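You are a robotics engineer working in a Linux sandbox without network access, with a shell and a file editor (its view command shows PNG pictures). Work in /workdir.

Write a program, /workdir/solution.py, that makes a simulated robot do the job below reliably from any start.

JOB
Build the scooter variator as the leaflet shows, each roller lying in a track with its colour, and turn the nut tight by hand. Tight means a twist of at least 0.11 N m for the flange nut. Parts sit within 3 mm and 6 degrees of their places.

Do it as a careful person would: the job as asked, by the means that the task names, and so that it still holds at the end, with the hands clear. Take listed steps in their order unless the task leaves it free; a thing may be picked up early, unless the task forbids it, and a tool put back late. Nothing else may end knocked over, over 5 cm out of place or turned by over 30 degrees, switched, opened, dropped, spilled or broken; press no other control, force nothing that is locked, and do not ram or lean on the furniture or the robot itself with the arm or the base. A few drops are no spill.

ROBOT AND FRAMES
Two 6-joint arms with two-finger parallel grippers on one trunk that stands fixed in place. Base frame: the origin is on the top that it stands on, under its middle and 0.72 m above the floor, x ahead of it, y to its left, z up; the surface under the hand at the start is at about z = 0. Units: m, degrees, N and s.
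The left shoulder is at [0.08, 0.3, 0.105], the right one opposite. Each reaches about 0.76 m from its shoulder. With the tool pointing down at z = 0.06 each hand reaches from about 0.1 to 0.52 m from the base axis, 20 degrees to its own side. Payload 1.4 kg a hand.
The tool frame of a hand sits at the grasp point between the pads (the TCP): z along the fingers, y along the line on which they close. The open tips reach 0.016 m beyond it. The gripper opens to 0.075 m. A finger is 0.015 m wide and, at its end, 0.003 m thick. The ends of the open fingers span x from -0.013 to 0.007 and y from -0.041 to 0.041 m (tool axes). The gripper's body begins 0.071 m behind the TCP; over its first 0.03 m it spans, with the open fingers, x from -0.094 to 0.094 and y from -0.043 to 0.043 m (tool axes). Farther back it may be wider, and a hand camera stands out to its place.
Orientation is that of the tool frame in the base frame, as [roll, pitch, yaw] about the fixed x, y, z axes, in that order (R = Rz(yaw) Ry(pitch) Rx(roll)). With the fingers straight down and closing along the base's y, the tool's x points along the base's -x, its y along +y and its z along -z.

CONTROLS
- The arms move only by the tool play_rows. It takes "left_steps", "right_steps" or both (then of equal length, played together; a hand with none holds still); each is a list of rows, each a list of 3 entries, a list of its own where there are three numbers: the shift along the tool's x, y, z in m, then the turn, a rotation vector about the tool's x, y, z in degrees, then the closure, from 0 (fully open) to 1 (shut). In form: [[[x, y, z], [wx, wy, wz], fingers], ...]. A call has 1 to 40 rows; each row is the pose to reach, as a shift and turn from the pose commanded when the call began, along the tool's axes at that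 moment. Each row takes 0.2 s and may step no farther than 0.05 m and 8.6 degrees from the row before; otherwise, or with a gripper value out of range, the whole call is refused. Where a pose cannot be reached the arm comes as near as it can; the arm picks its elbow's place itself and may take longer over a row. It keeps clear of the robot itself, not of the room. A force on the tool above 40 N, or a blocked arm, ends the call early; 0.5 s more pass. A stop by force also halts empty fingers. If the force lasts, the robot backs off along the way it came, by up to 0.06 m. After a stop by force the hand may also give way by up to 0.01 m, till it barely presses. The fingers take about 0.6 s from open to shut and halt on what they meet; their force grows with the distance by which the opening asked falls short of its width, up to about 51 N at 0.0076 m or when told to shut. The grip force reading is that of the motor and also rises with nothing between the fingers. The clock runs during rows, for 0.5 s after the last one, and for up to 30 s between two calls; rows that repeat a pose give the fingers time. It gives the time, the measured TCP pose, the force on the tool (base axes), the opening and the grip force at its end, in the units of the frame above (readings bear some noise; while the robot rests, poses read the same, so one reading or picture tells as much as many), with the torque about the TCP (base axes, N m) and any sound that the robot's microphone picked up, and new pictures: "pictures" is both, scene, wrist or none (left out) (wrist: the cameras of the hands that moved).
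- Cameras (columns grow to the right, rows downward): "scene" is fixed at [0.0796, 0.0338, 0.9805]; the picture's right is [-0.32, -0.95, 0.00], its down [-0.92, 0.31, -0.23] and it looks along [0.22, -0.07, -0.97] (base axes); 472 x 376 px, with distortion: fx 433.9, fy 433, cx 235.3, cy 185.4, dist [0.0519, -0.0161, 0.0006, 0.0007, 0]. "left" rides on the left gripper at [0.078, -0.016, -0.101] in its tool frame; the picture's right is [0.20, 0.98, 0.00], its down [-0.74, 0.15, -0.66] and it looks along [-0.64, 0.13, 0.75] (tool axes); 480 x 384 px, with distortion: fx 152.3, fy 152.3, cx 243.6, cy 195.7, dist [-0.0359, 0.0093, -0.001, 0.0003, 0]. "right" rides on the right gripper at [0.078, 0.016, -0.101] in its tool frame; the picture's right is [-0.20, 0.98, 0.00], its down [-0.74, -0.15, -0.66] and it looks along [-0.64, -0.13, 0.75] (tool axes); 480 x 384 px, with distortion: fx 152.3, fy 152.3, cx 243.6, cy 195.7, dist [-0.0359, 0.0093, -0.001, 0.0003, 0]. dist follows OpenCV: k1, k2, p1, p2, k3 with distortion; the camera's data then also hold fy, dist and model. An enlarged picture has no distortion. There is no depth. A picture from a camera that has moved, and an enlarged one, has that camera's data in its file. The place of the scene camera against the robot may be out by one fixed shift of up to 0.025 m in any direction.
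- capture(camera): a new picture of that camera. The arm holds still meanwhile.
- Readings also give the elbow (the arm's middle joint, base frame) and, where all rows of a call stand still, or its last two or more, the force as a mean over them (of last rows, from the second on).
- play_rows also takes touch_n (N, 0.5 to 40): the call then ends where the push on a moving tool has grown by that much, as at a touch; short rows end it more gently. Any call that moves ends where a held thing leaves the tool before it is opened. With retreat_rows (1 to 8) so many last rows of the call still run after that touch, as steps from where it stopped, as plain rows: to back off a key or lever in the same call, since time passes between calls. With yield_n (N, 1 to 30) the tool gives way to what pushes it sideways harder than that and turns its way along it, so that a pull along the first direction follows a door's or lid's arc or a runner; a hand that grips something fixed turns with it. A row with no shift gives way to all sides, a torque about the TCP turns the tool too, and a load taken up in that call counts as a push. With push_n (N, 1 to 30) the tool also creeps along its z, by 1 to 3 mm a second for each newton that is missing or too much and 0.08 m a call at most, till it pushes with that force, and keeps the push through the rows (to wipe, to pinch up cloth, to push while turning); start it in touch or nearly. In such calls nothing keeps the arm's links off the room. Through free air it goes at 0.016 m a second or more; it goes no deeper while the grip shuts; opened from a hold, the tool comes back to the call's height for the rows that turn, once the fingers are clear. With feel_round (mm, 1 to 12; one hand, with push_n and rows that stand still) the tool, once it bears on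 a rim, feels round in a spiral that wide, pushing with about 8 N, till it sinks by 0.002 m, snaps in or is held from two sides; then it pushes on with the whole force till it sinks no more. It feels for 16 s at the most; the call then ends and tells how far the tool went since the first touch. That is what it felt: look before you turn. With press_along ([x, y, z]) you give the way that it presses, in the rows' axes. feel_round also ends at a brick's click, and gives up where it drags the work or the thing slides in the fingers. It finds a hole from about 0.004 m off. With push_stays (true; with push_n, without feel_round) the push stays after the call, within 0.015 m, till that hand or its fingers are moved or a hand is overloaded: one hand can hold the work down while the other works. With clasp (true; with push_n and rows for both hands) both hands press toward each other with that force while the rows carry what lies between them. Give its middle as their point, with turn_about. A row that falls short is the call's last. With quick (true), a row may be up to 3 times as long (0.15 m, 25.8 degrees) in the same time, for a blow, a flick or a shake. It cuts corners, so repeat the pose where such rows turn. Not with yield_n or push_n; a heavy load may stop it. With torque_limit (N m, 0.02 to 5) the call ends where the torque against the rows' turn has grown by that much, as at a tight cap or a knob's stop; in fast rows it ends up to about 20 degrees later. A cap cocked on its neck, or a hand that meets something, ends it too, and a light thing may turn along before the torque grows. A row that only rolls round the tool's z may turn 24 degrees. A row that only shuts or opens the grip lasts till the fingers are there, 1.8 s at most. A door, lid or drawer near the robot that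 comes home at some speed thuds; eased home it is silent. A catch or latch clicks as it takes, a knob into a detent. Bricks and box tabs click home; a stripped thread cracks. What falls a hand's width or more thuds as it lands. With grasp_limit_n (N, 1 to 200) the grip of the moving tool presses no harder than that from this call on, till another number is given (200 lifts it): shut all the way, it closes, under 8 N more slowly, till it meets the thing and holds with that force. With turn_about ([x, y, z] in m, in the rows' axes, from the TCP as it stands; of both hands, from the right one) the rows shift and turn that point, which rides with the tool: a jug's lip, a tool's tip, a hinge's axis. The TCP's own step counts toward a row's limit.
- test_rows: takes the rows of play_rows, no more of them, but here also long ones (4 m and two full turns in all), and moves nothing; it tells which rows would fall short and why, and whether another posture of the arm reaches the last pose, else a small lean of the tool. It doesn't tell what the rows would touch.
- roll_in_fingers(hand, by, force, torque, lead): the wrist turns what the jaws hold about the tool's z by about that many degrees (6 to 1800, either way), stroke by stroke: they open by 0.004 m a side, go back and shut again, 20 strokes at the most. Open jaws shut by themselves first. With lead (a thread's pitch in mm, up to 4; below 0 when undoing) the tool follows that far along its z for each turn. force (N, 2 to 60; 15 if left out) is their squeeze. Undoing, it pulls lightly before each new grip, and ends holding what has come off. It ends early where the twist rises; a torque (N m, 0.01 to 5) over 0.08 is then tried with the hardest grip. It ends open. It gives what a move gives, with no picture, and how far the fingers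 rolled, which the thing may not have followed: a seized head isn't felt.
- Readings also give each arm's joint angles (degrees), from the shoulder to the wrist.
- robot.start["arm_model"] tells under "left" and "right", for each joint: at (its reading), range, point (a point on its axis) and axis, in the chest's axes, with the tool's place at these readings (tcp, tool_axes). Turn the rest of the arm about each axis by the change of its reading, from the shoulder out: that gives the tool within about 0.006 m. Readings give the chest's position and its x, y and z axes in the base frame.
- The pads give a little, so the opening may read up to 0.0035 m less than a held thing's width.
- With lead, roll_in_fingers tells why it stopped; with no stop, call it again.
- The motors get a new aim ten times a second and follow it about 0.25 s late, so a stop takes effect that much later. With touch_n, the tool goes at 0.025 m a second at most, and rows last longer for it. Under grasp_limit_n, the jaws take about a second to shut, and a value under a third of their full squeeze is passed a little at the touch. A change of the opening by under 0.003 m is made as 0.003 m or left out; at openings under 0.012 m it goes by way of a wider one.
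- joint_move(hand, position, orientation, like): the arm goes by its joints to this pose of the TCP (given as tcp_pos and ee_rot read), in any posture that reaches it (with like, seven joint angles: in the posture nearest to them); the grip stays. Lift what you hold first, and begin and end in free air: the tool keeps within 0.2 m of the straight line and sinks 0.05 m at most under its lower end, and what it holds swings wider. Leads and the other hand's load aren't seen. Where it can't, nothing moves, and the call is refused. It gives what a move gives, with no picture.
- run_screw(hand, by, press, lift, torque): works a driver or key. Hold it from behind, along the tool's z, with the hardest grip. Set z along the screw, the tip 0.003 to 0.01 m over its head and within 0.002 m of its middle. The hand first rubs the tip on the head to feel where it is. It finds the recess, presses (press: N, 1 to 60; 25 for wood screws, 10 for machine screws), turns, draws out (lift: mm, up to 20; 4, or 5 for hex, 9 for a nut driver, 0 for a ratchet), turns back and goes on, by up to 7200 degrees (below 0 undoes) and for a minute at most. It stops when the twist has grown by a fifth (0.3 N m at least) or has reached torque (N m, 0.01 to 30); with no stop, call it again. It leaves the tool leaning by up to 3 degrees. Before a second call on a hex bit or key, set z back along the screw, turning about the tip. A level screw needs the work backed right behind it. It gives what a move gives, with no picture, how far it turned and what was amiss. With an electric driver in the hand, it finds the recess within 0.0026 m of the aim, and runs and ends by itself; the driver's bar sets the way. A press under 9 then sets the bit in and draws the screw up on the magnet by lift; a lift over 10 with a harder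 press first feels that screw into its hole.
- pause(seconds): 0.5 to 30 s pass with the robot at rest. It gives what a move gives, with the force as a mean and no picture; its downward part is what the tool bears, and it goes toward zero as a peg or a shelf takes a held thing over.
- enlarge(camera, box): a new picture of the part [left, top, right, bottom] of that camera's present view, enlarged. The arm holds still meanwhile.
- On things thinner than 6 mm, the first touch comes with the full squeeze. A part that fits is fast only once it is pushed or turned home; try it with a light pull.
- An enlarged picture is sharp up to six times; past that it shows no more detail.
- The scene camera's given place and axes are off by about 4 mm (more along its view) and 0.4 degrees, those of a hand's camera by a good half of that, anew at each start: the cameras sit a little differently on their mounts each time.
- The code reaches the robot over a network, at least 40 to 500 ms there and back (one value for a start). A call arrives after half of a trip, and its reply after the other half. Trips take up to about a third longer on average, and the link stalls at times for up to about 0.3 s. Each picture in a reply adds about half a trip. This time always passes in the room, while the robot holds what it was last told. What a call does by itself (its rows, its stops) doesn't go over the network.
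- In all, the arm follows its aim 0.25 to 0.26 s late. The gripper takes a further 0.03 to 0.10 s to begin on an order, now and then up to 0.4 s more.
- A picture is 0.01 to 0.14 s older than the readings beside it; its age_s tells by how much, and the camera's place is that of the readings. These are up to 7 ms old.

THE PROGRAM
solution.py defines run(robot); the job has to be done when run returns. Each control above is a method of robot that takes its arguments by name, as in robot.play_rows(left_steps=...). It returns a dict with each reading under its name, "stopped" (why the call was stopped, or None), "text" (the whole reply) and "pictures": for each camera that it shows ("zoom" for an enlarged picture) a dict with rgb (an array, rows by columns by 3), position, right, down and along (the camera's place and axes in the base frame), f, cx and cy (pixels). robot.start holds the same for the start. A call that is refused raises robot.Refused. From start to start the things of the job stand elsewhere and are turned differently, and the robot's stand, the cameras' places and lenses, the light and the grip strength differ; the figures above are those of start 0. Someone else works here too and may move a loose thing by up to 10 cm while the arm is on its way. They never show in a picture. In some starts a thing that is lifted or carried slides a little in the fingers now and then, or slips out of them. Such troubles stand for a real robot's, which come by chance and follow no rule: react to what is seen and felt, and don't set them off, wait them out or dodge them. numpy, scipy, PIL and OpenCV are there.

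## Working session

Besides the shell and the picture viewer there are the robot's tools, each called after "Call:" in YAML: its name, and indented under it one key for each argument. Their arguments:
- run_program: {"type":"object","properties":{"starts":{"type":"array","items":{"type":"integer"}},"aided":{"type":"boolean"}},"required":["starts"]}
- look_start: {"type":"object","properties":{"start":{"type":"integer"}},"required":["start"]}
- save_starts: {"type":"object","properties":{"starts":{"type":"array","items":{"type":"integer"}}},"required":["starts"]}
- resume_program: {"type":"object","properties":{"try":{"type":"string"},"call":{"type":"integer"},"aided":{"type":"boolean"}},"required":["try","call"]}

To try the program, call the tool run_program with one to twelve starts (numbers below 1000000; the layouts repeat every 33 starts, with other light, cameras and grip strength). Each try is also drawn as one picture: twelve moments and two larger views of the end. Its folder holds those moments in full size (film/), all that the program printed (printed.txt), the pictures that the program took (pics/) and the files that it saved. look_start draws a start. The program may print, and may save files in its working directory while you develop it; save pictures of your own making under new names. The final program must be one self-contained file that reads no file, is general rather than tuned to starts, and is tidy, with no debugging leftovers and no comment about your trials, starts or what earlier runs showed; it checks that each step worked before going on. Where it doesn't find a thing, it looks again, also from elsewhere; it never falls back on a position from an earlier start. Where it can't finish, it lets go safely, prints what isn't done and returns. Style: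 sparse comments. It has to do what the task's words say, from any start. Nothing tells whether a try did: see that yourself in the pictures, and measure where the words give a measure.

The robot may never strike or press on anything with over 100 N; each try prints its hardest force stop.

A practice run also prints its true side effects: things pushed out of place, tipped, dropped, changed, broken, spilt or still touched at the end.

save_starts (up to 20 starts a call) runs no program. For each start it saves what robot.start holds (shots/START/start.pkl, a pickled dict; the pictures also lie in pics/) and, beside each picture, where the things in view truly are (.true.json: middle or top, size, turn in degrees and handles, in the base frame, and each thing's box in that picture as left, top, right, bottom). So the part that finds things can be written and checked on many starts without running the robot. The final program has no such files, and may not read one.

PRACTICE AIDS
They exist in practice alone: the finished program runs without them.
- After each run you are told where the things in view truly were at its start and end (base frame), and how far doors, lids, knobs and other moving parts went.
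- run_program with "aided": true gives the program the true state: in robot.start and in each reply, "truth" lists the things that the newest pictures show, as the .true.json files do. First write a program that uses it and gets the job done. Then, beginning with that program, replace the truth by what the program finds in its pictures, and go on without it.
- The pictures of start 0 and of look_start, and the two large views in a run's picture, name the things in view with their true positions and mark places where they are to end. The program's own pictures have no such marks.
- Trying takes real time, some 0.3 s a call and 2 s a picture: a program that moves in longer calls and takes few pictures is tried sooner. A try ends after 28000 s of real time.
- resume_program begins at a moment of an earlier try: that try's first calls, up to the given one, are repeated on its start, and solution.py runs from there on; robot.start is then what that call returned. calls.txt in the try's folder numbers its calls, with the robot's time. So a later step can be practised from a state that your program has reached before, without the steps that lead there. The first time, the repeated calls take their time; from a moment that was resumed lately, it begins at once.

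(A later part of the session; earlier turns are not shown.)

```bash
cd /workdir && cat src/70_job.py
```

```text
# ---------------------------------------------------------------- the job

NUT_HOME = 82 * MM


class Builder(Handler):
    def next_kind(self):
        built = [part.kind for part in self.room.built]
        return next((kind for kind, count in STOCK.items() if built.count(kind) < count), None)

    def vacant(self, kind, seats):
        alike = ROLLERS if kind in ROLLERS else [kind]
        taken = [part.pose[:3, 3] for part in self.room.built if part.kind in alike]
        return flat([seat for seat in seats if all(norm(seat[:3, 3] - place) > 0.012 for place in taken)])

    def seats(self, kind):
        if kind not in ROLLERS:
            return self.vacant(kind, SEATS[kind])
        reddest = TRACK_SEATS[np.argsort(-self.dots)]
        return self.vacant(kind, reddest[:3] if kind is RED else reddest[3:])

    def seat_costs(self, arm, kind, holds):
        """The free seats in all their symmetries, and the cost of each with each grasp."""
        seats = flat(self.seats(kind)[:, None] @ kind.symmetries)
        tools = shift(z=kind.drop) @ self.fixture() @ seats[:, None] @ holds
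        costs = self.room.costs(arm, tools, kind.grips[0].width + 0.005, kind.rise)
        if kind in (RED, GREEN, PIECE):
            sight = apply(inverse(self.fixture()) @ tools, np.linspace(TIP, arm.mount[:3, 3], 30)[:16])
            costs += 1.5 * (upright(0, 95, 6).distance(sight).min(-1) < 0.008)
        return seats, costs

    def direct(self, part, onward):
        """The best way straight to a seat; onward gives each arm's costs at the seat by grasp."""
        grip = part.kind.grips[0]
        tools = part.pose @ grip.holds
        costs = np.array([onward[arm] + self.table_costs(arm, tools, grip.width, part) for arm in self.arms])
        side, hold = np.unravel_index(costs.argmin(), costs.shape)
        return Way(costs.min(), self.arms[side], part, grip.width, grip.holds[hold])

    def relay(self, part, onward):
        """The best way to a stop on the table, where the part lies better for taking it anew."""
        kind, ways, later = part.kind, [], {}
        for arm in self.arms:
            for grip in kind.grips:
                costs = self.table_costs(arm, part.pose @ grip.holds, grip.width, part)
                if np.isfinite(costs).any():
                    ways += self.stops(arm, part, grip.width, grip.holds, costs)
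        best = Way(np.inf, None, part, 0, None)
        self.room.loose.remove(part)
        for way in sorted(ways, key=lambda way: way.cost):
            if way.cost + 1.5 > best.cost:
                break
            if kind.tilt(way.stop) < 45:
                yaw = 15 * round(heading(way.stop[:3, 1]) / 15 - 6) * (not kind.axis[2])
                key = (*apply(way.stop, kind.middle)[:2].round(3), yaw)
                if key not in later:
                    later[key] = self.direct(Part(kind, shift(*key[:2]) @ turn(Z, yaw) @ kind.lies[0][0]), onward).cost
                way.cost += later[key]
            best = cheapest([best, way])
        self.room.loose.append(part)
        return best

    def in_fixture(self, part):
        return norm((part.middle() - self.fixture()[:3, 3])[:2]) < 0.06

    def plan(self, kind):
        parts = [part for part in self.room.loose if part.kind is kind]
        if not parts:
            self.absent = []
            raise Setback(f"no {kind.name} is to be seen")
        parts = list(filter(self.in_fixture, parts)) or parts
        onward = {arm: self.seat_costs(arm, kind, kind.grips[0].holds)[1].min(0) for arm in self.arms}
        way = cheapest(self.direct(part, onward) for part in parts)
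        for part in parts:
            if way.cost > 7 and way.stop is None:
                way = cheapest([way, self.relay(part, onward)])
        if np.isinf(way.cost):
            for part in parts:
                self.forget(part)
            raise Setback(f"the {kind.name} is out of reach")
        dbg('plan', kind.name, '%.1f' % way.cost, way.arm.name, 'lean', lean(way.part.pose @ way.hold).round(), 'tilt', kind.tilt(way.part.pose).round(), *(['RELAY', way.stop[:2, 3], kind.tilt(way.stop).round(), lean(way.stop @ way.hold).round()] if way.stop is not None else []))
        return way

    def look_at_fixture(self, arm):
        fixture = self.sight_fixture(arm, arm.zoom(apply(self.fixture(), 0.055 * Z), 0.08))
        if fixture is None:
            raise Setback("the fixture can't be made out")
        return fixture

    def line_up(self, arm, seat, bias):
        """Brings the held part just over its seat, bias off along the view. Gives the tool's pose in the seat."""
        kind = arm.load.kind
        for attempt in range(4):
            self.sight_load(arm)
            goal, held = self.look_at_fixture(arm) @ seat, arm.load.pose
            goal = goal @ turn(kind.axis, between(goal, arm.tool() @ held)[3:] @ kind.axis / DEG)
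            tool = shift(*bias * unit((goal - arm.camera())[:3, 3] * [1, 1, 0])) @ goal @ inverse(held)
            foot, above = held[:3, 3], shift(z=kind.mouth + 0.003) @ tool
            miss = arm.miss(above, foot)[0]
            dbg('aim', kind.name, miss * 1e3, between(above, arm.tool())[3:] / DEG, arm.q.round())
            if attempt and norm(miss[:2]) < 0.7 * MM and norm(between(above, arm.tool())[3:]) < 1.5 * DEG:
                break
            arm.glide(above)
            arm.settle(above, foot, 0.4 * MM)
        if norm(arm.miss(above, foot)[0][:2]) > 1.5 * MM:
            raise Setback(f"the {kind.name} doesn't line up with its seat")
        return tool

    def insert(self, arm):
        """Brings the held part into a seat and gives that seat."""
        kind = arm.load.kind
        seats, costs = self.seat_costs(arm, kind, inverse(arm.load.pose)[None])
        if np.isinf(costs.min()):
            raise Setback(f"the {kind.name} can't reach its seat as it is held")
        seat = seats[costs.argmin()]
        over = shift(z=kind.drop + kind.rise)
        self.travel(arm, arm.linkage().joints(over @ self.fixture() @ seat @ inverse(arm.load.pose)))
        for bias, lag in (0, 18), (0, 24), (1.2, 30), (-1.2, 30), (2.4, 30), (-2.4, 30):
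            tool = self.line_up(arm, seat, bias * MM)
            foot = arm.load.pose[:3, 3]
            short = arm.lower(shift(z=max(kind.drop, kind.mouth - 0.006)) @ tool, foot)
            dbg('entered', kind.name, '%.1f' % (short * 1e3), *[m * 1e3 for m in arm.miss(tool, foot)])
            if short < 4 * MM:
                short = arm.press(shift(z=kind.drop or -0.003) @ tool, foot, lag * MM)
                dbg('lowered', kind.name, '%.1f' % (short * 1e3), *[m * 1e3 for m in arm.miss(tool, foot)])
                if short < (2 if kind.drop else 5.5) * MM:
                    return min(self.seats(kind), key=lambda plain: norm((plain - seat)[:3, 3]))
            dbg('BLOCKED', kind.name, bias)
            arm.glide(over @ tool)
        raise Setback(f"the {kind.name} doesn't go into its seat")

    def sight_seated(self, arm, kind, seat):
        """The fixture's pose as the camera shows it, and the pose in it of the part at its seat or over it."""
        fixture = self.look_at_fixture(arm)
        seen = inverse(arm.camera()) @ fixture
        blockers = arm.blockers() + [(FIXTURE, seen, 0.3 * MM)] + self.built_blockers(seen, but=NUT)
        picture = arm.zoom(apply(fixture @ seat, kind.middle * (0.8 if kind is NUT else 2)), kind.radius + 0.012)
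        if kind in ROLLERS:
            starts, doubt = seat @ pose(at=[(x * MM, 0, 0) for x in (-2, 0, 2)]), spread([2, 0.7, 0.5], 3)
        else:
            heights = pose(at=np.arange(-9 if kind is NUT else -3, 16, 1.5)[:, None] * MM * Z)
            starts = flat(heights[:, None] @ seat @ (kind.lies[0] if kind in (PLATE, NUT) else pose()))
            doubt = spread([0.4, 0.4, 2.5], [2, 2, 6])
        found = search(picture, kind.shape, seen @ starts, 0.001, blockers)[:3]
        fits = [Fit([picture], kind.shape, T, T, doubt, blockers) for _, _, T in found]
        fit = max(fits, key=lambda f: f.merit, default=None)
        if fit: dbg('seated', kind.name, round(fit.share, 2), fit.count, mmdeg(between(seat, inverse(seen) @ fit.pose)), (inverse(seen) @ fit.pose)[:3, 3] * 1e3, 'tilt %.1f' % kind.tilt(inverse(seen) @ fit.pose))
        shows = fit is not None and fit.share > 0.55
        if shows and kind in ROLLERS:
            rgb = picture.colours(apply(fit.pose, polygon(0.005, 12, 0)))
            shows = (redness if kind is RED else greenness)(rgb).mean() > 0.25
        if not shows:
            raise Setback(f"the {kind.name} doesn't show in its seat")
        return fixture, inverse(seen) @ fit.pose

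    def overlook(self, count):
        """Gives the active hand's camera, then brings one after another to a new view of the fixture."""
        middle = apply(self.fixture(), 0.055 * Z)
        taken = [self.active.camera()[:3, 3]]
        if norm((apply(self.active.tool(), TIP) - middle)[:2]) < 0.06:
            yield self.active
        for _ in range(count):
            views = [(eye, q) for eye in self.arms for q in self.viewpoints(eye, middle, [0.2, 0.24], -0.45)]
            if not views:
                return
            places = np.array([(eye.linkage().tool(q) @ eye.mount)[:3, 3] for eye, q in views])
            novelty = norm(places[:, None] - taken).min(1).clip(0, 0.15)
            best = (novelty - np.abs(norm((places - middle)[:, :2]) - 0.1)).argmax()
            taken.append(places[best])
            if self.reached(*views[best]):
                yield self.active

    def read_dots(self):
        eyes = self.overlook(6)
        while not (self.dots > 1).sum() == (self.dots < -1).sum() == 3:
            eye = next(eyes, None)
            if eye is None:
                raise Trouble("the colours of the tracks can't be told")
            self.sight_fixture(eye, eye.zoom(apply(self.fixture(), 0.055 * Z), 0.08))

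    def inspect(self, kind, seats):
        """Notes a part that shows at one of these seats: as built if some view has it home, else as loose."""
        astray = []
        for eye in self.overlook(3):
            for seat in seats:
                with suppress(Setback):
                    fixture, T = self.sight_seated(eye, kind, seat)
                    off = T[:3, 3] - seat[:3, 3]
                    own = norm(self.seats(kind)[:, :3, 3] - seat[:3, 3]).min() < 1 * MM
                    down = off[2] < (4 if kind is NUT else 2.2) * MM
                    if own and down and norm(off[:2]) < 4 * MM and kind.tilt(T) < 6:
                        self.room.built.append(Part(kind, seat))
                        return True
                    dbg('NOT HOME')
                    astray.append(Part(kind, fixture @ T))
        self.room.loose += astray[:1]
        return bool(astray)

    def install(self, kind):
        """Takes a part one step on: to its seat, or to where it can be taken better."""
        way = self.plan(kind)
        if not self.pick(way):
            return
        checkpoint(self)
        if way.stop is not None:
            return self.set_down(way.arm, way.stop)
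        seat = self.insert(way.arm)
        self.release(way.arm, min(kind.rise, 0.03))
        if not self.inspect(kind, [seat]):
            raise Setback(f"the {kind.name} doesn't show in its seat")

    def choose_stroke(self, height, yaw):
        """The arm, its grasp with the nut at yaw 0, and the yaws at which a stroke begins and ends."""
        options, holds = [], NUT.grips[0].holds[::6]
        for sweep in 120, 60:
            yaws = yaw + np.arange(0, 360, 60)[:, None] - np.arange(-5, sweep + 6, (sweep + 10) / 4)
            tools = self.fixture() @ shift(z=height) @ turn(Z, yaws)[:, :, None] @ holds
            for arm in self.arms:
                costs = self.room.costs(arm, tools, 0.03, 0.015, skip=self.room.built[-1]) + lean(tools) / 25
                costs = costs.max(1) + 120 / sweep
                i, j = np.unravel_index(costs.argmin(), costs.shape)
                options.append((costs.min(), arm, holds[j], yaw + 60 * i, yaw + 60 * i - sweep))
        best = min(options, key=lambda option: option[0])
        dbg('stroke', [round(o[0], 1) for o in options], best[1].name, lean(best[2]), best[3:])
        if np.isinf(best[0]):
            raise Trouble("no arm has room to turn the nut")
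        return best[1:]

    def sight_nut(self, arm):
        fixture, T = self.sight_seated(arm, NUT, SEATS[NUT][0])
        return fixture, T[2, 3], heading(T[:3, 0])

    def tighten(self):
        fixture, height, yaw = self.sight_nut(self.active)
        arm, hold, begin, end = self.choose_stroke(height, yaw)

        def postures(yaws, lift=0.0):
            return arm.linkage().joints(fixture @ shift(z=height + lift) @ turn(Z, yaws) @ hold)

        arm.grip(0.03)
        self.travel(arm, postures(begin, 0.015))
        at, snug = begin, False
        for _ in range(60):
            fixture, height, yaw = self.sight_nut(arm)
            if snug and height < NUT_HOME:
                return arm.glide(shift(z=0.015) @ arm.tool())
            yaw = begin + wrap(yaw - begin, 60)
            if leeway(postures(yaw)) < 0:
                yaw -= 60
            arm.play(postures(np.linspace(at, yaw, 9)[1:], 1 * MM))
            arm.settle(arm.linkage().tool(postures(yaw)), TIP, 0.8 * MM)
            arm.grip(0.006)
            reply = arm.play(postures(np.linspace(yaw, end, 31)[1:], -3 * MM), torque_limit=0.25)
            at = yaw + wrap(heading((inverse(fixture) @ arm.tool() @ inverse(hold))[:3, 0]) - yaw + 60) - 60
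            dbg('stroke', arm.opening, arm.twist, at, end)
            if reply["stopped"]:
                for extra in np.arange(2, 25, 1.5):
                    arm.play([postures(at - extra)] * 2)
                    dbg('twist', extra, arm.twist, arm.q[5], arm.aim[5] - arm.q[5])
                    snug = arm.twist > 0.35
                    if snug:
                        break
            arm.glide(shift(z=1 * MM) @ arm.tool())
            arm.grip(0.03)
        raise Trouble("the nut doesn't get tight")

    def recover(self):
        """Empties the hands and finds out anew where everything is."""
        self.room.failures.append(self.goal)
        for arm in self.arms:
            self.let_go(arm)
        if self.next_kind() is None:
            self.room.built.pop()
        kind = self.next_kind()
        self.room.loose = [part for part in self.room.loose if not self.in_fixture(part)]
        self.look_over()
        if kind in self.missing():
            self.inspect(kind, self.vacant(kind, TRACK_SEATS if kind in ROLLERS else SEATS[kind]))
        if self.next_kind() in self.missing():
            self.look_further()

    def build(self):
        unsure, setbacks = False, 0
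        for _ in range(120):
            try:
                if unsure:
                    self.recover()
                unsure, kind = False, self.next_kind()
                checkpoint(self)
                if kind is None:
                    return self.tighten()
                self.install(kind)
            except Setback as setback:
                print("Setback:", setback)
                dbg('SETBACK', setback, 'call', NCALL[0], 'tip', apply(self.active.tool(), TIP) * 1e3, 'fixture', self.fixture()[:2, 3] * 1e3)
                unsure, setbacks = True, setbacks + 1
                if setbacks > 25:
                    raise
        raise Trouble("the parts keep lying wrong")

    def undone(self):
        built = [part.kind for part in self.room.built]
        left = {kind.name: count - built.count(kind) for kind, count in STOCK.items()}
        return [f"fit {count} x {name}" for name, count in left.items() if count] + ["tighten the nut"]

    def withdraw(self):
        """Leaves the hands empty and clear of the work."""
        for step in self.let_go, self.let_go, self.let_go, self.park:
            for arm in self.arms:
                try:
                    step(arm)
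                except (Trouble, arm.robot.Refused) as trouble:
                    print("Setback:", trouble)
                    self.room.failures.append(self.goal)


def run(robot):
    builder = Builder(robot)
    try:
        builder.begin()
        dbg('dots', builder.dots, [k.name for k in builder.missing()])
        builder.read_dots()
        builder.build()
        print("The variator is built and its nut is tight.")
    except (Trouble, robot.Refused) as trouble:
        print(f"Stopped: {trouble}. Not done:", ", ".join(builder.undone()))
    finally:
        builder.withdraw()
    dbg('DONE')
```

```bash
cd /workdir && cat src/35_arm.py src/40_room.py src/33_eye.py
```

```text
# ---------------------------------------------------------------- arms

OPEN = 0.075
LOOKOUT = (-25, 15, 80)


class Arm(Eye):
    """Moves by joint angles, which it turns into rows; q is where the joints read, aim where they are told to be."""

    def __init__(self, robot, side, calibration):
        super().__init__(robot, side, calibration)
        self.outward = 1 if side == "left" else -1
        self.base = shift(*robot.start["chest position"]) @ shift(0.06, 0.3 * self.outward)
        self.rest = np.r_[60 * self.outward, LOOKOUT, 0, 0]
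        self.note(robot.start)
        self.mount = inverse(chain(self.base, self.q)[-1]) @ self.lens.stated
        self.slot = calibration.enrol(Linkage.DOUBT)
        self.aim, self.closure = self.q, 0.0
        self.load, self.width, self.grasped, self.depth_bias = None, 0.0, None, None

    def note(self, reply):
        rot = Rotation.from_euler("xyz", reply[self.name + "_ee_rot"], degrees=True).as_matrix()
        self.q = solve(self.base, pose(rot, reply[self.name + "_tcp_pos"]))
        self.opening, self.twist = reply[self.name + "_gripper_width"], reply[self.name + "_torque"][2]
        self.posture = list(reply[self.name + "_joint angles"])
        return reply

    def linkage(self, state=None):
        return Linkage(self.base, self.mount, (self.calibration.state if state is None else state)[self.slot])

    def tool(self):
        return self.linkage().tool(self.q)

    def camera(self, state=None):
        linkage = self.linkage(state)
        return linkage.tool(self.q) @ linkage.mount

    def blockers(self):
        """The fingers and what they hold."""
        tool = inverse(self.linkage().mount)
        held = [(self.load.kind.shape, tool @ self.load.pose, 1 * MM)] if self.load else []
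        return [(finger_shape(self.opening), tool, 1 * MM)] + held

    def anchor(self):
        """Makes the commanded pose known again."""
        T = chain(self.base, self.aim)[-1]
        angles = Rotation.from_matrix(T[:3, :3]).as_euler("xyz", degrees=True)
        with suppress(self.robot.Refused):
            self.note(self.robot.joint_move(hand=self.name, position=T[:3, 3].tolist(), orientation=angles.tolist(),
                                            like=self.posture))

    def play(self, waypoints, pace=0.035, **options):
        aims = [self.aim]
        for q in np.clip(waypoints, LOW, HIGH):
            tools = chain(self.base, np.linspace(aims[-1], q, 11))[-1]
            steps = np.array([between(a, b) for a, b in zip(tools, tools[1:])])
            rows = int(10 * max(norm(steps[:, :3]).max() / pace, norm(steps[:, 3:]).max() / (7.5 * DEG))) + 1
            aims += list(np.linspace(aims[-1], q, rows + 1)[1:])
        aims = np.array(aims[1:])
        for first in range(0, len(aims), 40):
            here, some = chain(self.base, self.aim)[-1], aims[first:first + 40]
            steps = [between(here, T) for T in chain(self.base, some)[-1]]
            rows = [[s[:3].tolist(), (s[3:] / DEG).tolist(), self.closure] for s in steps]
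            reply = self.note(self.robot.play_rows(**{self.name + "_steps": rows}, **options))
            self.aim, refused = some[-1], "out of reach" in reply["text"]
            if reply["stopped"] or refused:
                self.aim = self.q
                self.anchor()
            if self.load and self.opening < self.width - 5 * MM:
                kind, self.load = self.load.kind, None
                raise Setback(f"the {kind.name} slipped")
            if refused:
                dbg('REFUSED', reply['text'][:200], self.q.round())
                raise Setback(f"the {self.name} arm can't get there")
            if reply["stopped"] and "torque_limit" not in options:
                raise Setback(f"the {self.name} arm was {reply['stopped']}")
        return reply

    def follow(self, waypoints):
        """Passes through the waypoints without cutting their corners."""
        return self.play([q for q in waypoints for _ in range(2)][:-1], pace=0.04 if self.load is None else 0.025)

    def glide(self, *tools):
        """Goes to poses near by in straight lines."""
        linkage = self.linkage()
        path = [linkage.tool(self.aim)]
        for tool in tools:
            step = between(path[-1], tool)
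            n = 1 + int(max(norm(step[:3]) / 0.012, norm(step[3:]) / (6 * DEG)))
            path += [path[-1] @ motion(step * k / n) for k in range(1, n + 1)]
        q = linkage.joints(np.array(path[1:]))
        if leeway(q).min() < -3:
            raise Setback(f"the {self.name} arm can't get there")
        self.play(q)

    def nudge(self, step):
        self.glide(shift(*step) @ self.linkage().tool(self.aim))

    def miss(self, tool, point):
        """How far a point of the tool's frame, and the aim for it, are from where that pose has it."""
        return [apply(tool, point) - apply(self.linkage().tool(q), point) for q in (self.q, self.aim)]

    def settle(self, tool, point, tolerance):
        """Works against the joints' friction until the point is in place."""
        for _ in range(16):
            miss, aimed = self.miss(tool, point)
            if norm(miss[:2]) < tolerance and abs(miss[2]) < 1.5 * MM:
                break
            if norm(miss - aimed) > 0.022:
                raise Setback(f"something holds the {self.name} hand up")
            self.nudge(miss * [0.7, 0.7, 0.5])

    def lower(self, tool, point, step=2.5 * MM, lag=11 * MM):
        """Comes down to a pose, holding its course, or till something bears the tool. Gives how far short it ends."""
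        for _ in range(120):
            miss, aimed = self.miss(tool, point)
            if miss[2] > -0.4 * MM or aimed[2] - miss[2] > lag:
                break
            side = np.clip(0.7 * miss - aimed, -6 * MM, 6 * MM) + aimed
            self.nudge([*side[:2], np.clip(0.7 * miss[2], -step, -0.8 * MM)])
        return -miss[2]

    def press(self, tool, point, lag):
        """Goes down a guide, giving way sideways, till it is there or lags that much. Gives how far short it ends."""
        for _ in range(60):
            miss, aimed = self.miss(tool, point)
            trail = aimed[2] - miss[2]
            if miss[2] > -0.4 * MM or trail > lag:
                break
            down = np.clip(0.7 * miss[2], -5 * MM, -1.5 * MM)
            self.nudge([*(aimed - 0.7 * miss)[:2], down])
        return -miss[2]

    def grip(self, opening, **options):
        self.closure = float(np.clip(1 - opening / OPEN, 0, 1))
        return self.play([self.aim], **options)

    def measure_fingers(self):
        """Learns where the camera sits against the fingers."""
        def model(state):
            return inverse(self.linkage(state).mount)

        for opening in 0.024, OPEN:
            self.grip(opening)
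            picture, shape = self.zoom(apply(self.tool(), -0.006 * Z), 0.022 + opening / 2.6), finger_shape(opening)
            T, covariance = self.calibration.expect(model)
            carry = adjoint(inverse(T))
            noise = spread([0.1, 0.1, 0.3 if opening == OPEN else 2], 0.05)
            start = search(picture, shape, [T], 0.007)[0][1]
            fit = Fit([picture], shape, start, T, covariance + carry @ noise @ carry.T, reach=8)
            if fit.share > 0.5:
                self.calibration.learn(model, fit, noise)
        return fit.share > 0.5


# ---------------------------------------------------------------- keeping clear

# Rows of balls that cover an arm: the frame, the two ends and the radius, in mm.
ARM_BALLS = [(1, (0, 0, 160), (0, 0, 264), 49), (2, (0, 0, 40), (245, 0, 60), 43), (3, (74, 0, -10), (74, 0, 65), 41)]
TUCKED = [(-8, 22, 62), (-15, 10, 75), (-30, 30, 70)]
LEAFLET_LEAN = 26.4


def lean(tools):
    """Degrees by which each tool pose is off the vertical."""
    return np.arccos(np.clip(-tools[..., 2, 2], -1, 1)) / DEG


def finger_points(opening):
    points = []
    for side in -1, 1:
        levels = finger_corners(side, opening)
        for lower, upper, n in zip(levels, levels[1:], (3, 4, 4)):
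            for front_in, front_out, back_out, back_in in np.linspace(lower, upper, n, endpoint=False):
                count = int(min(6, (front_in[0] - back_in[0]) / 5)) + 1
                points += [*np.linspace(front_in, back_in, count), *np.linspace(front_out, back_out, count)]
        points += list(levels[-1])
    return np.array(points) * MM


def balls(frames, rows):
    centres, radii = [], []
    for frame, a, b, radius in rows:
        row = np.linspace(a, b, 2 + int(norm(np.subtract(a, b)) / radius)) * MM
        centres.append(apply(frames[frame], row))
        radii.append(np.full(len(row), radius * MM))
    return np.concatenate(centres, -2), np.concatenate(radii)


def hand_balls(arm, frames, opening, load):
    """Centres and radii of balls over the hand, its fingers and the part that they hold."""
    wide = max(19, opening / MM / 2)
    rows = [(6, (x, -wide, -82), (x, wide, -82), 26) for x in (-70, -42, -14)]
    rows += [(5, (0, 0, 0), (56, 0, 0), 36), (6, (84, -16 * arm.outward, -117), (12, 0, -122), 17)]
    centres, radii = balls(frames, rows)
    fingers = finger_points(opening)
    held = apply(load.pose, load.kind.shape.points[::4]) if load else np.zeros((0, 3))
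    centres = np.concatenate([centres, apply(frames[6], np.vstack([fingers, held]))], -2)
    return centres, np.r_[radii, 0.05 * (TIP[2] - fingers[:, 2]), np.zeros(len(held))]


def least_gaps(solids, frames, centres, radii):
    """The least distance between the solids and the arm, given the balls over its hand."""
    links, sizes = balls(frames, ARM_BALLS)
    gaps, hand = np.full(len(centres), np.inf), apply(frames[6], [[-0.02, 0, -0.07]])[:, 0]
    for solid in solids:
        gaps = np.minimum(gaps, (solid.distance(links) - sizes).min(1))
        near = solid.distance(hand) < 0.18
        if near.any():
            gaps[near] = np.minimum(gaps[near], (solid.distance(centres[near]) - radii).min(1))
    return gaps


class Room:
    """What is known to stand on the table, and the robot itself, as large as its controller takes it."""

    def __init__(self, arms):
        self.arms, self.loose, self.built = arms, [], []
        self.fixture, self.leaflet, self.strips, self.failures = None, None, [], []
        self.stand = [upright(0, 50, 50), upright(0, 100, 30), Solid(shift(z=0.1) @ turn(Y, -22), 0, 900, 21)]
        for arm in arms:
            self.stand += [Solid(arm.base @ shift(-0.009), -105, -36, 21, half=(24, 87)), Solid(arm.base, -105, 25, 35)]

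    def robot(self, but=None, parked=False):
        solids = list(self.stand)
        for arm in self.arms:
            if arm is not but:
                frames = chain(arm.base, arm.rest if parked else arm.q)
                forearm = frames[2] @ shift(z=0.045) @ turn(Y, 90)
                solids += [Solid(frames[1], -30, 320, 52), Solid(forearm, -50, 290, 55),
                           Solid(frames[6], -240, 20, 70, half=(45, 0))]
        return solids

    def things(self, skip=None, loose=True):
        solids = self.strips + [s for part in self.loose if part is not skip for s in part.solids()] if loose else []
        if self.leaflet is not None:
            solids += [Solid(self.leaflet @ turn(Y, LEAFLET_LEAN) @ shift(0.05), -5, 302, half=(54, 216))]
        if self.fixture is not None:
            inside = fixture_solids() + [s for part in self.built if part is not skip for s in part.solids()]
            solids += [s.moved(self.fixture) for s in inside]
        return solids

    def gaps(self, arm, q, opening, load=None, skip=None, parked=False):
        """For each row of joint angles, how far the arm is from the things and how far from the robot itself."""
        frames = arm.linkage().frames(q)
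        centres, radii = hand_balls(arm, frames, opening, load)
        things = np.minimum((centres[..., 2] - radii).min(1), least_gaps(self.things(skip), frames, centres, radii))
        frames = chain(arm.base, q)
        centres, radii = hand_balls(arm, frames, opening, load)
        out, axis = centres - frames[1][:, None, :3, 3], frames[1][:, None, :3, 2]
        upper_arm = (norm(out - (out * axis).sum(-1, keepdims=True).clip(0, 0.264) * axis) - radii).min(1) - 0.043
        return np.array([things, np.minimum(upper_arm, least_gaps(self.robot(arm, parked), frames, centres, radii))])

    def raised(self, arm, q, height):
        """The posture with the tool that much higher, leaning outward as far as it has to."""
        linkage = arm.linkage()
        tool = linkage.tool(q)
        across = turn(Z, q[0])[:3, 1]
        tools = pose(at=tool[:3, 3] + height * Z) @ turn(across, -np.arange(0, 61, 3)) @ pose(tool[:3, :3])
        options = linkage.joints(tools)
        free = leeway(options) > min(2, leeway(q) - 0.5)
        return options[free.argmax()] if free.any() else q

    def spare(self, arm, waypoints):
        """By how much the arm keeps clearer on a route than it should; near the ends less is asked."""
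        q = np.vstack([np.linspace(a, b, 2 + int((np.abs(b - a) * [1, 1, 1, 0.6, 0.6, 0.3]).max()))
                       for a, b in zip([arm.q] + waypoints, waypoints)])
        gaps = self.gaps(arm, q, max(arm.opening, OPEN * (1 - arm.closure)), arm.load).min(0)
        tips = apply(arm.linkage().tool(q), TIP[None])[:, 0]
        to_ends, end_gaps = tips[:, None] - tips[[0, -1]], gaps[[0, -1]]
        wanted = (np.minimum(0.7 * end_gaps, end_gaps.min()) + 0.25 * norm(to_ends)).min(1).clip(None, 0.016)
        hanging = max(0, apply(arm.load.pose, arm.load.kind.shape.points)[:, 2].max() - TIP[2]) if arm.load else 0
        lowest = tips[:, 2] - hanging
        high = (lowest[[0, -1]] + norm(to_ends[..., :2])).min(1).clip(None, 0.045)
        return min((gaps - wanted).min(), (lowest - high + 0.003).min())

    def route(self, arm, goal):
        """Waypoints from where the arm is to the goal, as low as they can safely be."""
        lifts = [(self.raised(arm, arm.q, h), self.raised(arm, goal, h)) for h in (0.02, 0.04, 0.06, 0.085, 0.11, 0.15)]
        routes = [[goal]] + [[a, b, goal] for a, _ in lifts for _, b in lifts]
        for a, b in lifts + [(arm.q, goal)]:
            for posture in TUCKED:
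                tuck = [np.r_[q[0], posture, 0, q[5]] for q in (a, b)]
                routes += [[a, (tuck[0] + tuck[1]) / 2, b, goal], [a, *tuck, b, goal]]
        best = -1, None
        for waypoints in sorted(routes, key=lambda w: self.length(arm, w)):
            spare = self.spare(arm, waypoints)
            if spare >= 0:
                return waypoints
            best = max(best, (spare, waypoints), key=lambda b: b[0])
        if best[0] < -0.008:
            raise Setback(f"the {arm.name} arm finds no clear way")
        return best[1]

    @staticmethod
    def length(arm, waypoints):
        q = np.array([arm.q] + waypoints)
        return norm(np.diff(chain(pose(), q)[-1][:, :3, 3], axis=0)).sum() + 0.0005 * np.abs(np.diff(q, axis=0)).sum()

    def costs(self, arm, tools, opening, rise, back=0.0, skip=None):
        """How awkward each tool pose is to reach from rise above and back along the fingers; infinite if impossible."""
        rounded = tools.reshape(-1, 16).round(4) + 0.0
        _, first, again = np.unique(rounded, axis=0, return_index=True, return_inverse=True)
        unique = flat(tools)[first]
        approach = np.array([unique, shift(z=rise / 2) @ unique, shift(z=rise) @ unique @ shift(z=-back)])
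        q = arm.linkage().joints(approach)
        room = leeway(q).min(0)
        costs, free = np.full(len(unique), np.inf), (room > 0.6) & (lean(unique) < 55)
        if free.any():
            things, own = np.min([self.gaps(arm, level[free], opening, skip=skip, parked=True) for level in q], 0) / MM
            crowding = 4 / room[free] + 2 / (things.clip(-0.3) + 0.5) + (12 - own).clip(0) ** 2 / 24
            costs[free] = np.where((things > -0.3) & (own > -5), crowding, np.inf)
        for T in self.failures:
            likeness = (unique[:, :3, :3] * T[:3, :3]).sum((1, 2)) * (norm(unique[:, :2, 3] - T[:2, 3]) < 0.035)
            costs += 1.5 * (likeness > 2.85) + 3 * (likeness > 2.985)
        return costs[again.ravel()].reshape(tools.shape[:-2]) + lean(tools) / 25


# ---------------------------------------------------------------- cameras

class Eye:
    """A camera whose true pose the calibration learns."""
    NOISE = spread(0.35, 0.1)

    def __init__(self, robot, name, calibration):
        self.robot, self.name, self.calibration = robot, name, calibration
        self.lens = Picture(robot.start["pictures"][name])

    def blockers(self):
        return []

    def capture(self):
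        return Picture(self.robot.capture(camera=self.name)["pictures"][self.name])

    def zoom(self, point, radius):
        seen, size = apply(inverse(self.camera()), point), self.lens.size
        half = size / 2 * np.clip(radius * norm(seen) / seen[2] ** 2 * self.lens.focal[1] / (size[1] / 2), 1 / 6, 1)
        centre = np.clip(self.lens.project(seen), half, size - half)
        box = np.round([centre - half, centre + half]).astype(int).ravel().tolist()
        return Picture(self.robot.enlarge(camera=self.name, box=box)["pictures"]["zoom"])

    def onto(self, point, height):
        """Where the line of sight through a point meets that height."""
        eye = self.camera()[:3, 3]
        return eye + (point - eye) * (height - eye[2]) / (point[2] - eye[2])

    def doubt(self, T):
        """How unsure the camera's own pose makes a thing at T."""
        seen, covariance = self.calibration.expect(lambda state: inverse(self.camera(state)) @ T)
        carry = adjoint(inverse(seen))
        return covariance + carry @ self.NOISE @ carry.T

    def locate(self, picture, shape, groups, reach, tries=2, free=False):
        """Fits a shape near the likeliest poses of each group; unless free, at their height and tilt.

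        Gives the best fit, with its place in the base frame."""
        camera, blockers, middle = self.camera(), self.blockers(), shape.points.mean(0)
        slack = spread([10, 10, 6], 12) if free else spread([10, 10, 0.3], [0.3, 0.3, 10])

        def levelled(seen, start):
            T = camera @ seen
            rot = turn(Z, rotvec(T @ inverse(start))[2] / DEG) @ pose(start[:3, :3])
            return shift(*self.onto(apply(T, middle), apply(start, middle)[2]) - apply(rot, middle)) @ rot

        fits, found = [], []
        for poses in groups:
            found += search(picture, shape, inverse(camera) @ poses, reach, blockers)[:tries]
        for _, seen, start in found:
            start = camera @ start
            for _, seen, _ in search(picture, shape, [inverse(camera) @ levelled(seen, start)], reach / 2, blockers):
                T = levelled(seen, start)
                carry, seen = adjoint(pose(T[:3, :3].T)), inverse(camera) @ T
                fit = Fit([picture], shape, seen, seen, self.doubt(T) + carry @ slack @ carry.T, blockers)
                fit.place = camera @ fit.pose if free else levelled(fit.pose, start)
                fits.append(fit)
        return max(fits, key=lambda fit: fit.merit, default=None)


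class SceneCamera(Eye):
    NOISE = spread(1, 0.05)

    def __init__(self, robot, calibration):
        super().__init__(robot, "scene", calibration)
        self.slot = calibration.enrol(np.r_[[12 * MM] * 3, [0.4 * DEG] * 3])

    def camera(self, state=None):
        return self.lens.stated @ motion((self.calibration.state if state is None else state)[self.slot])
```

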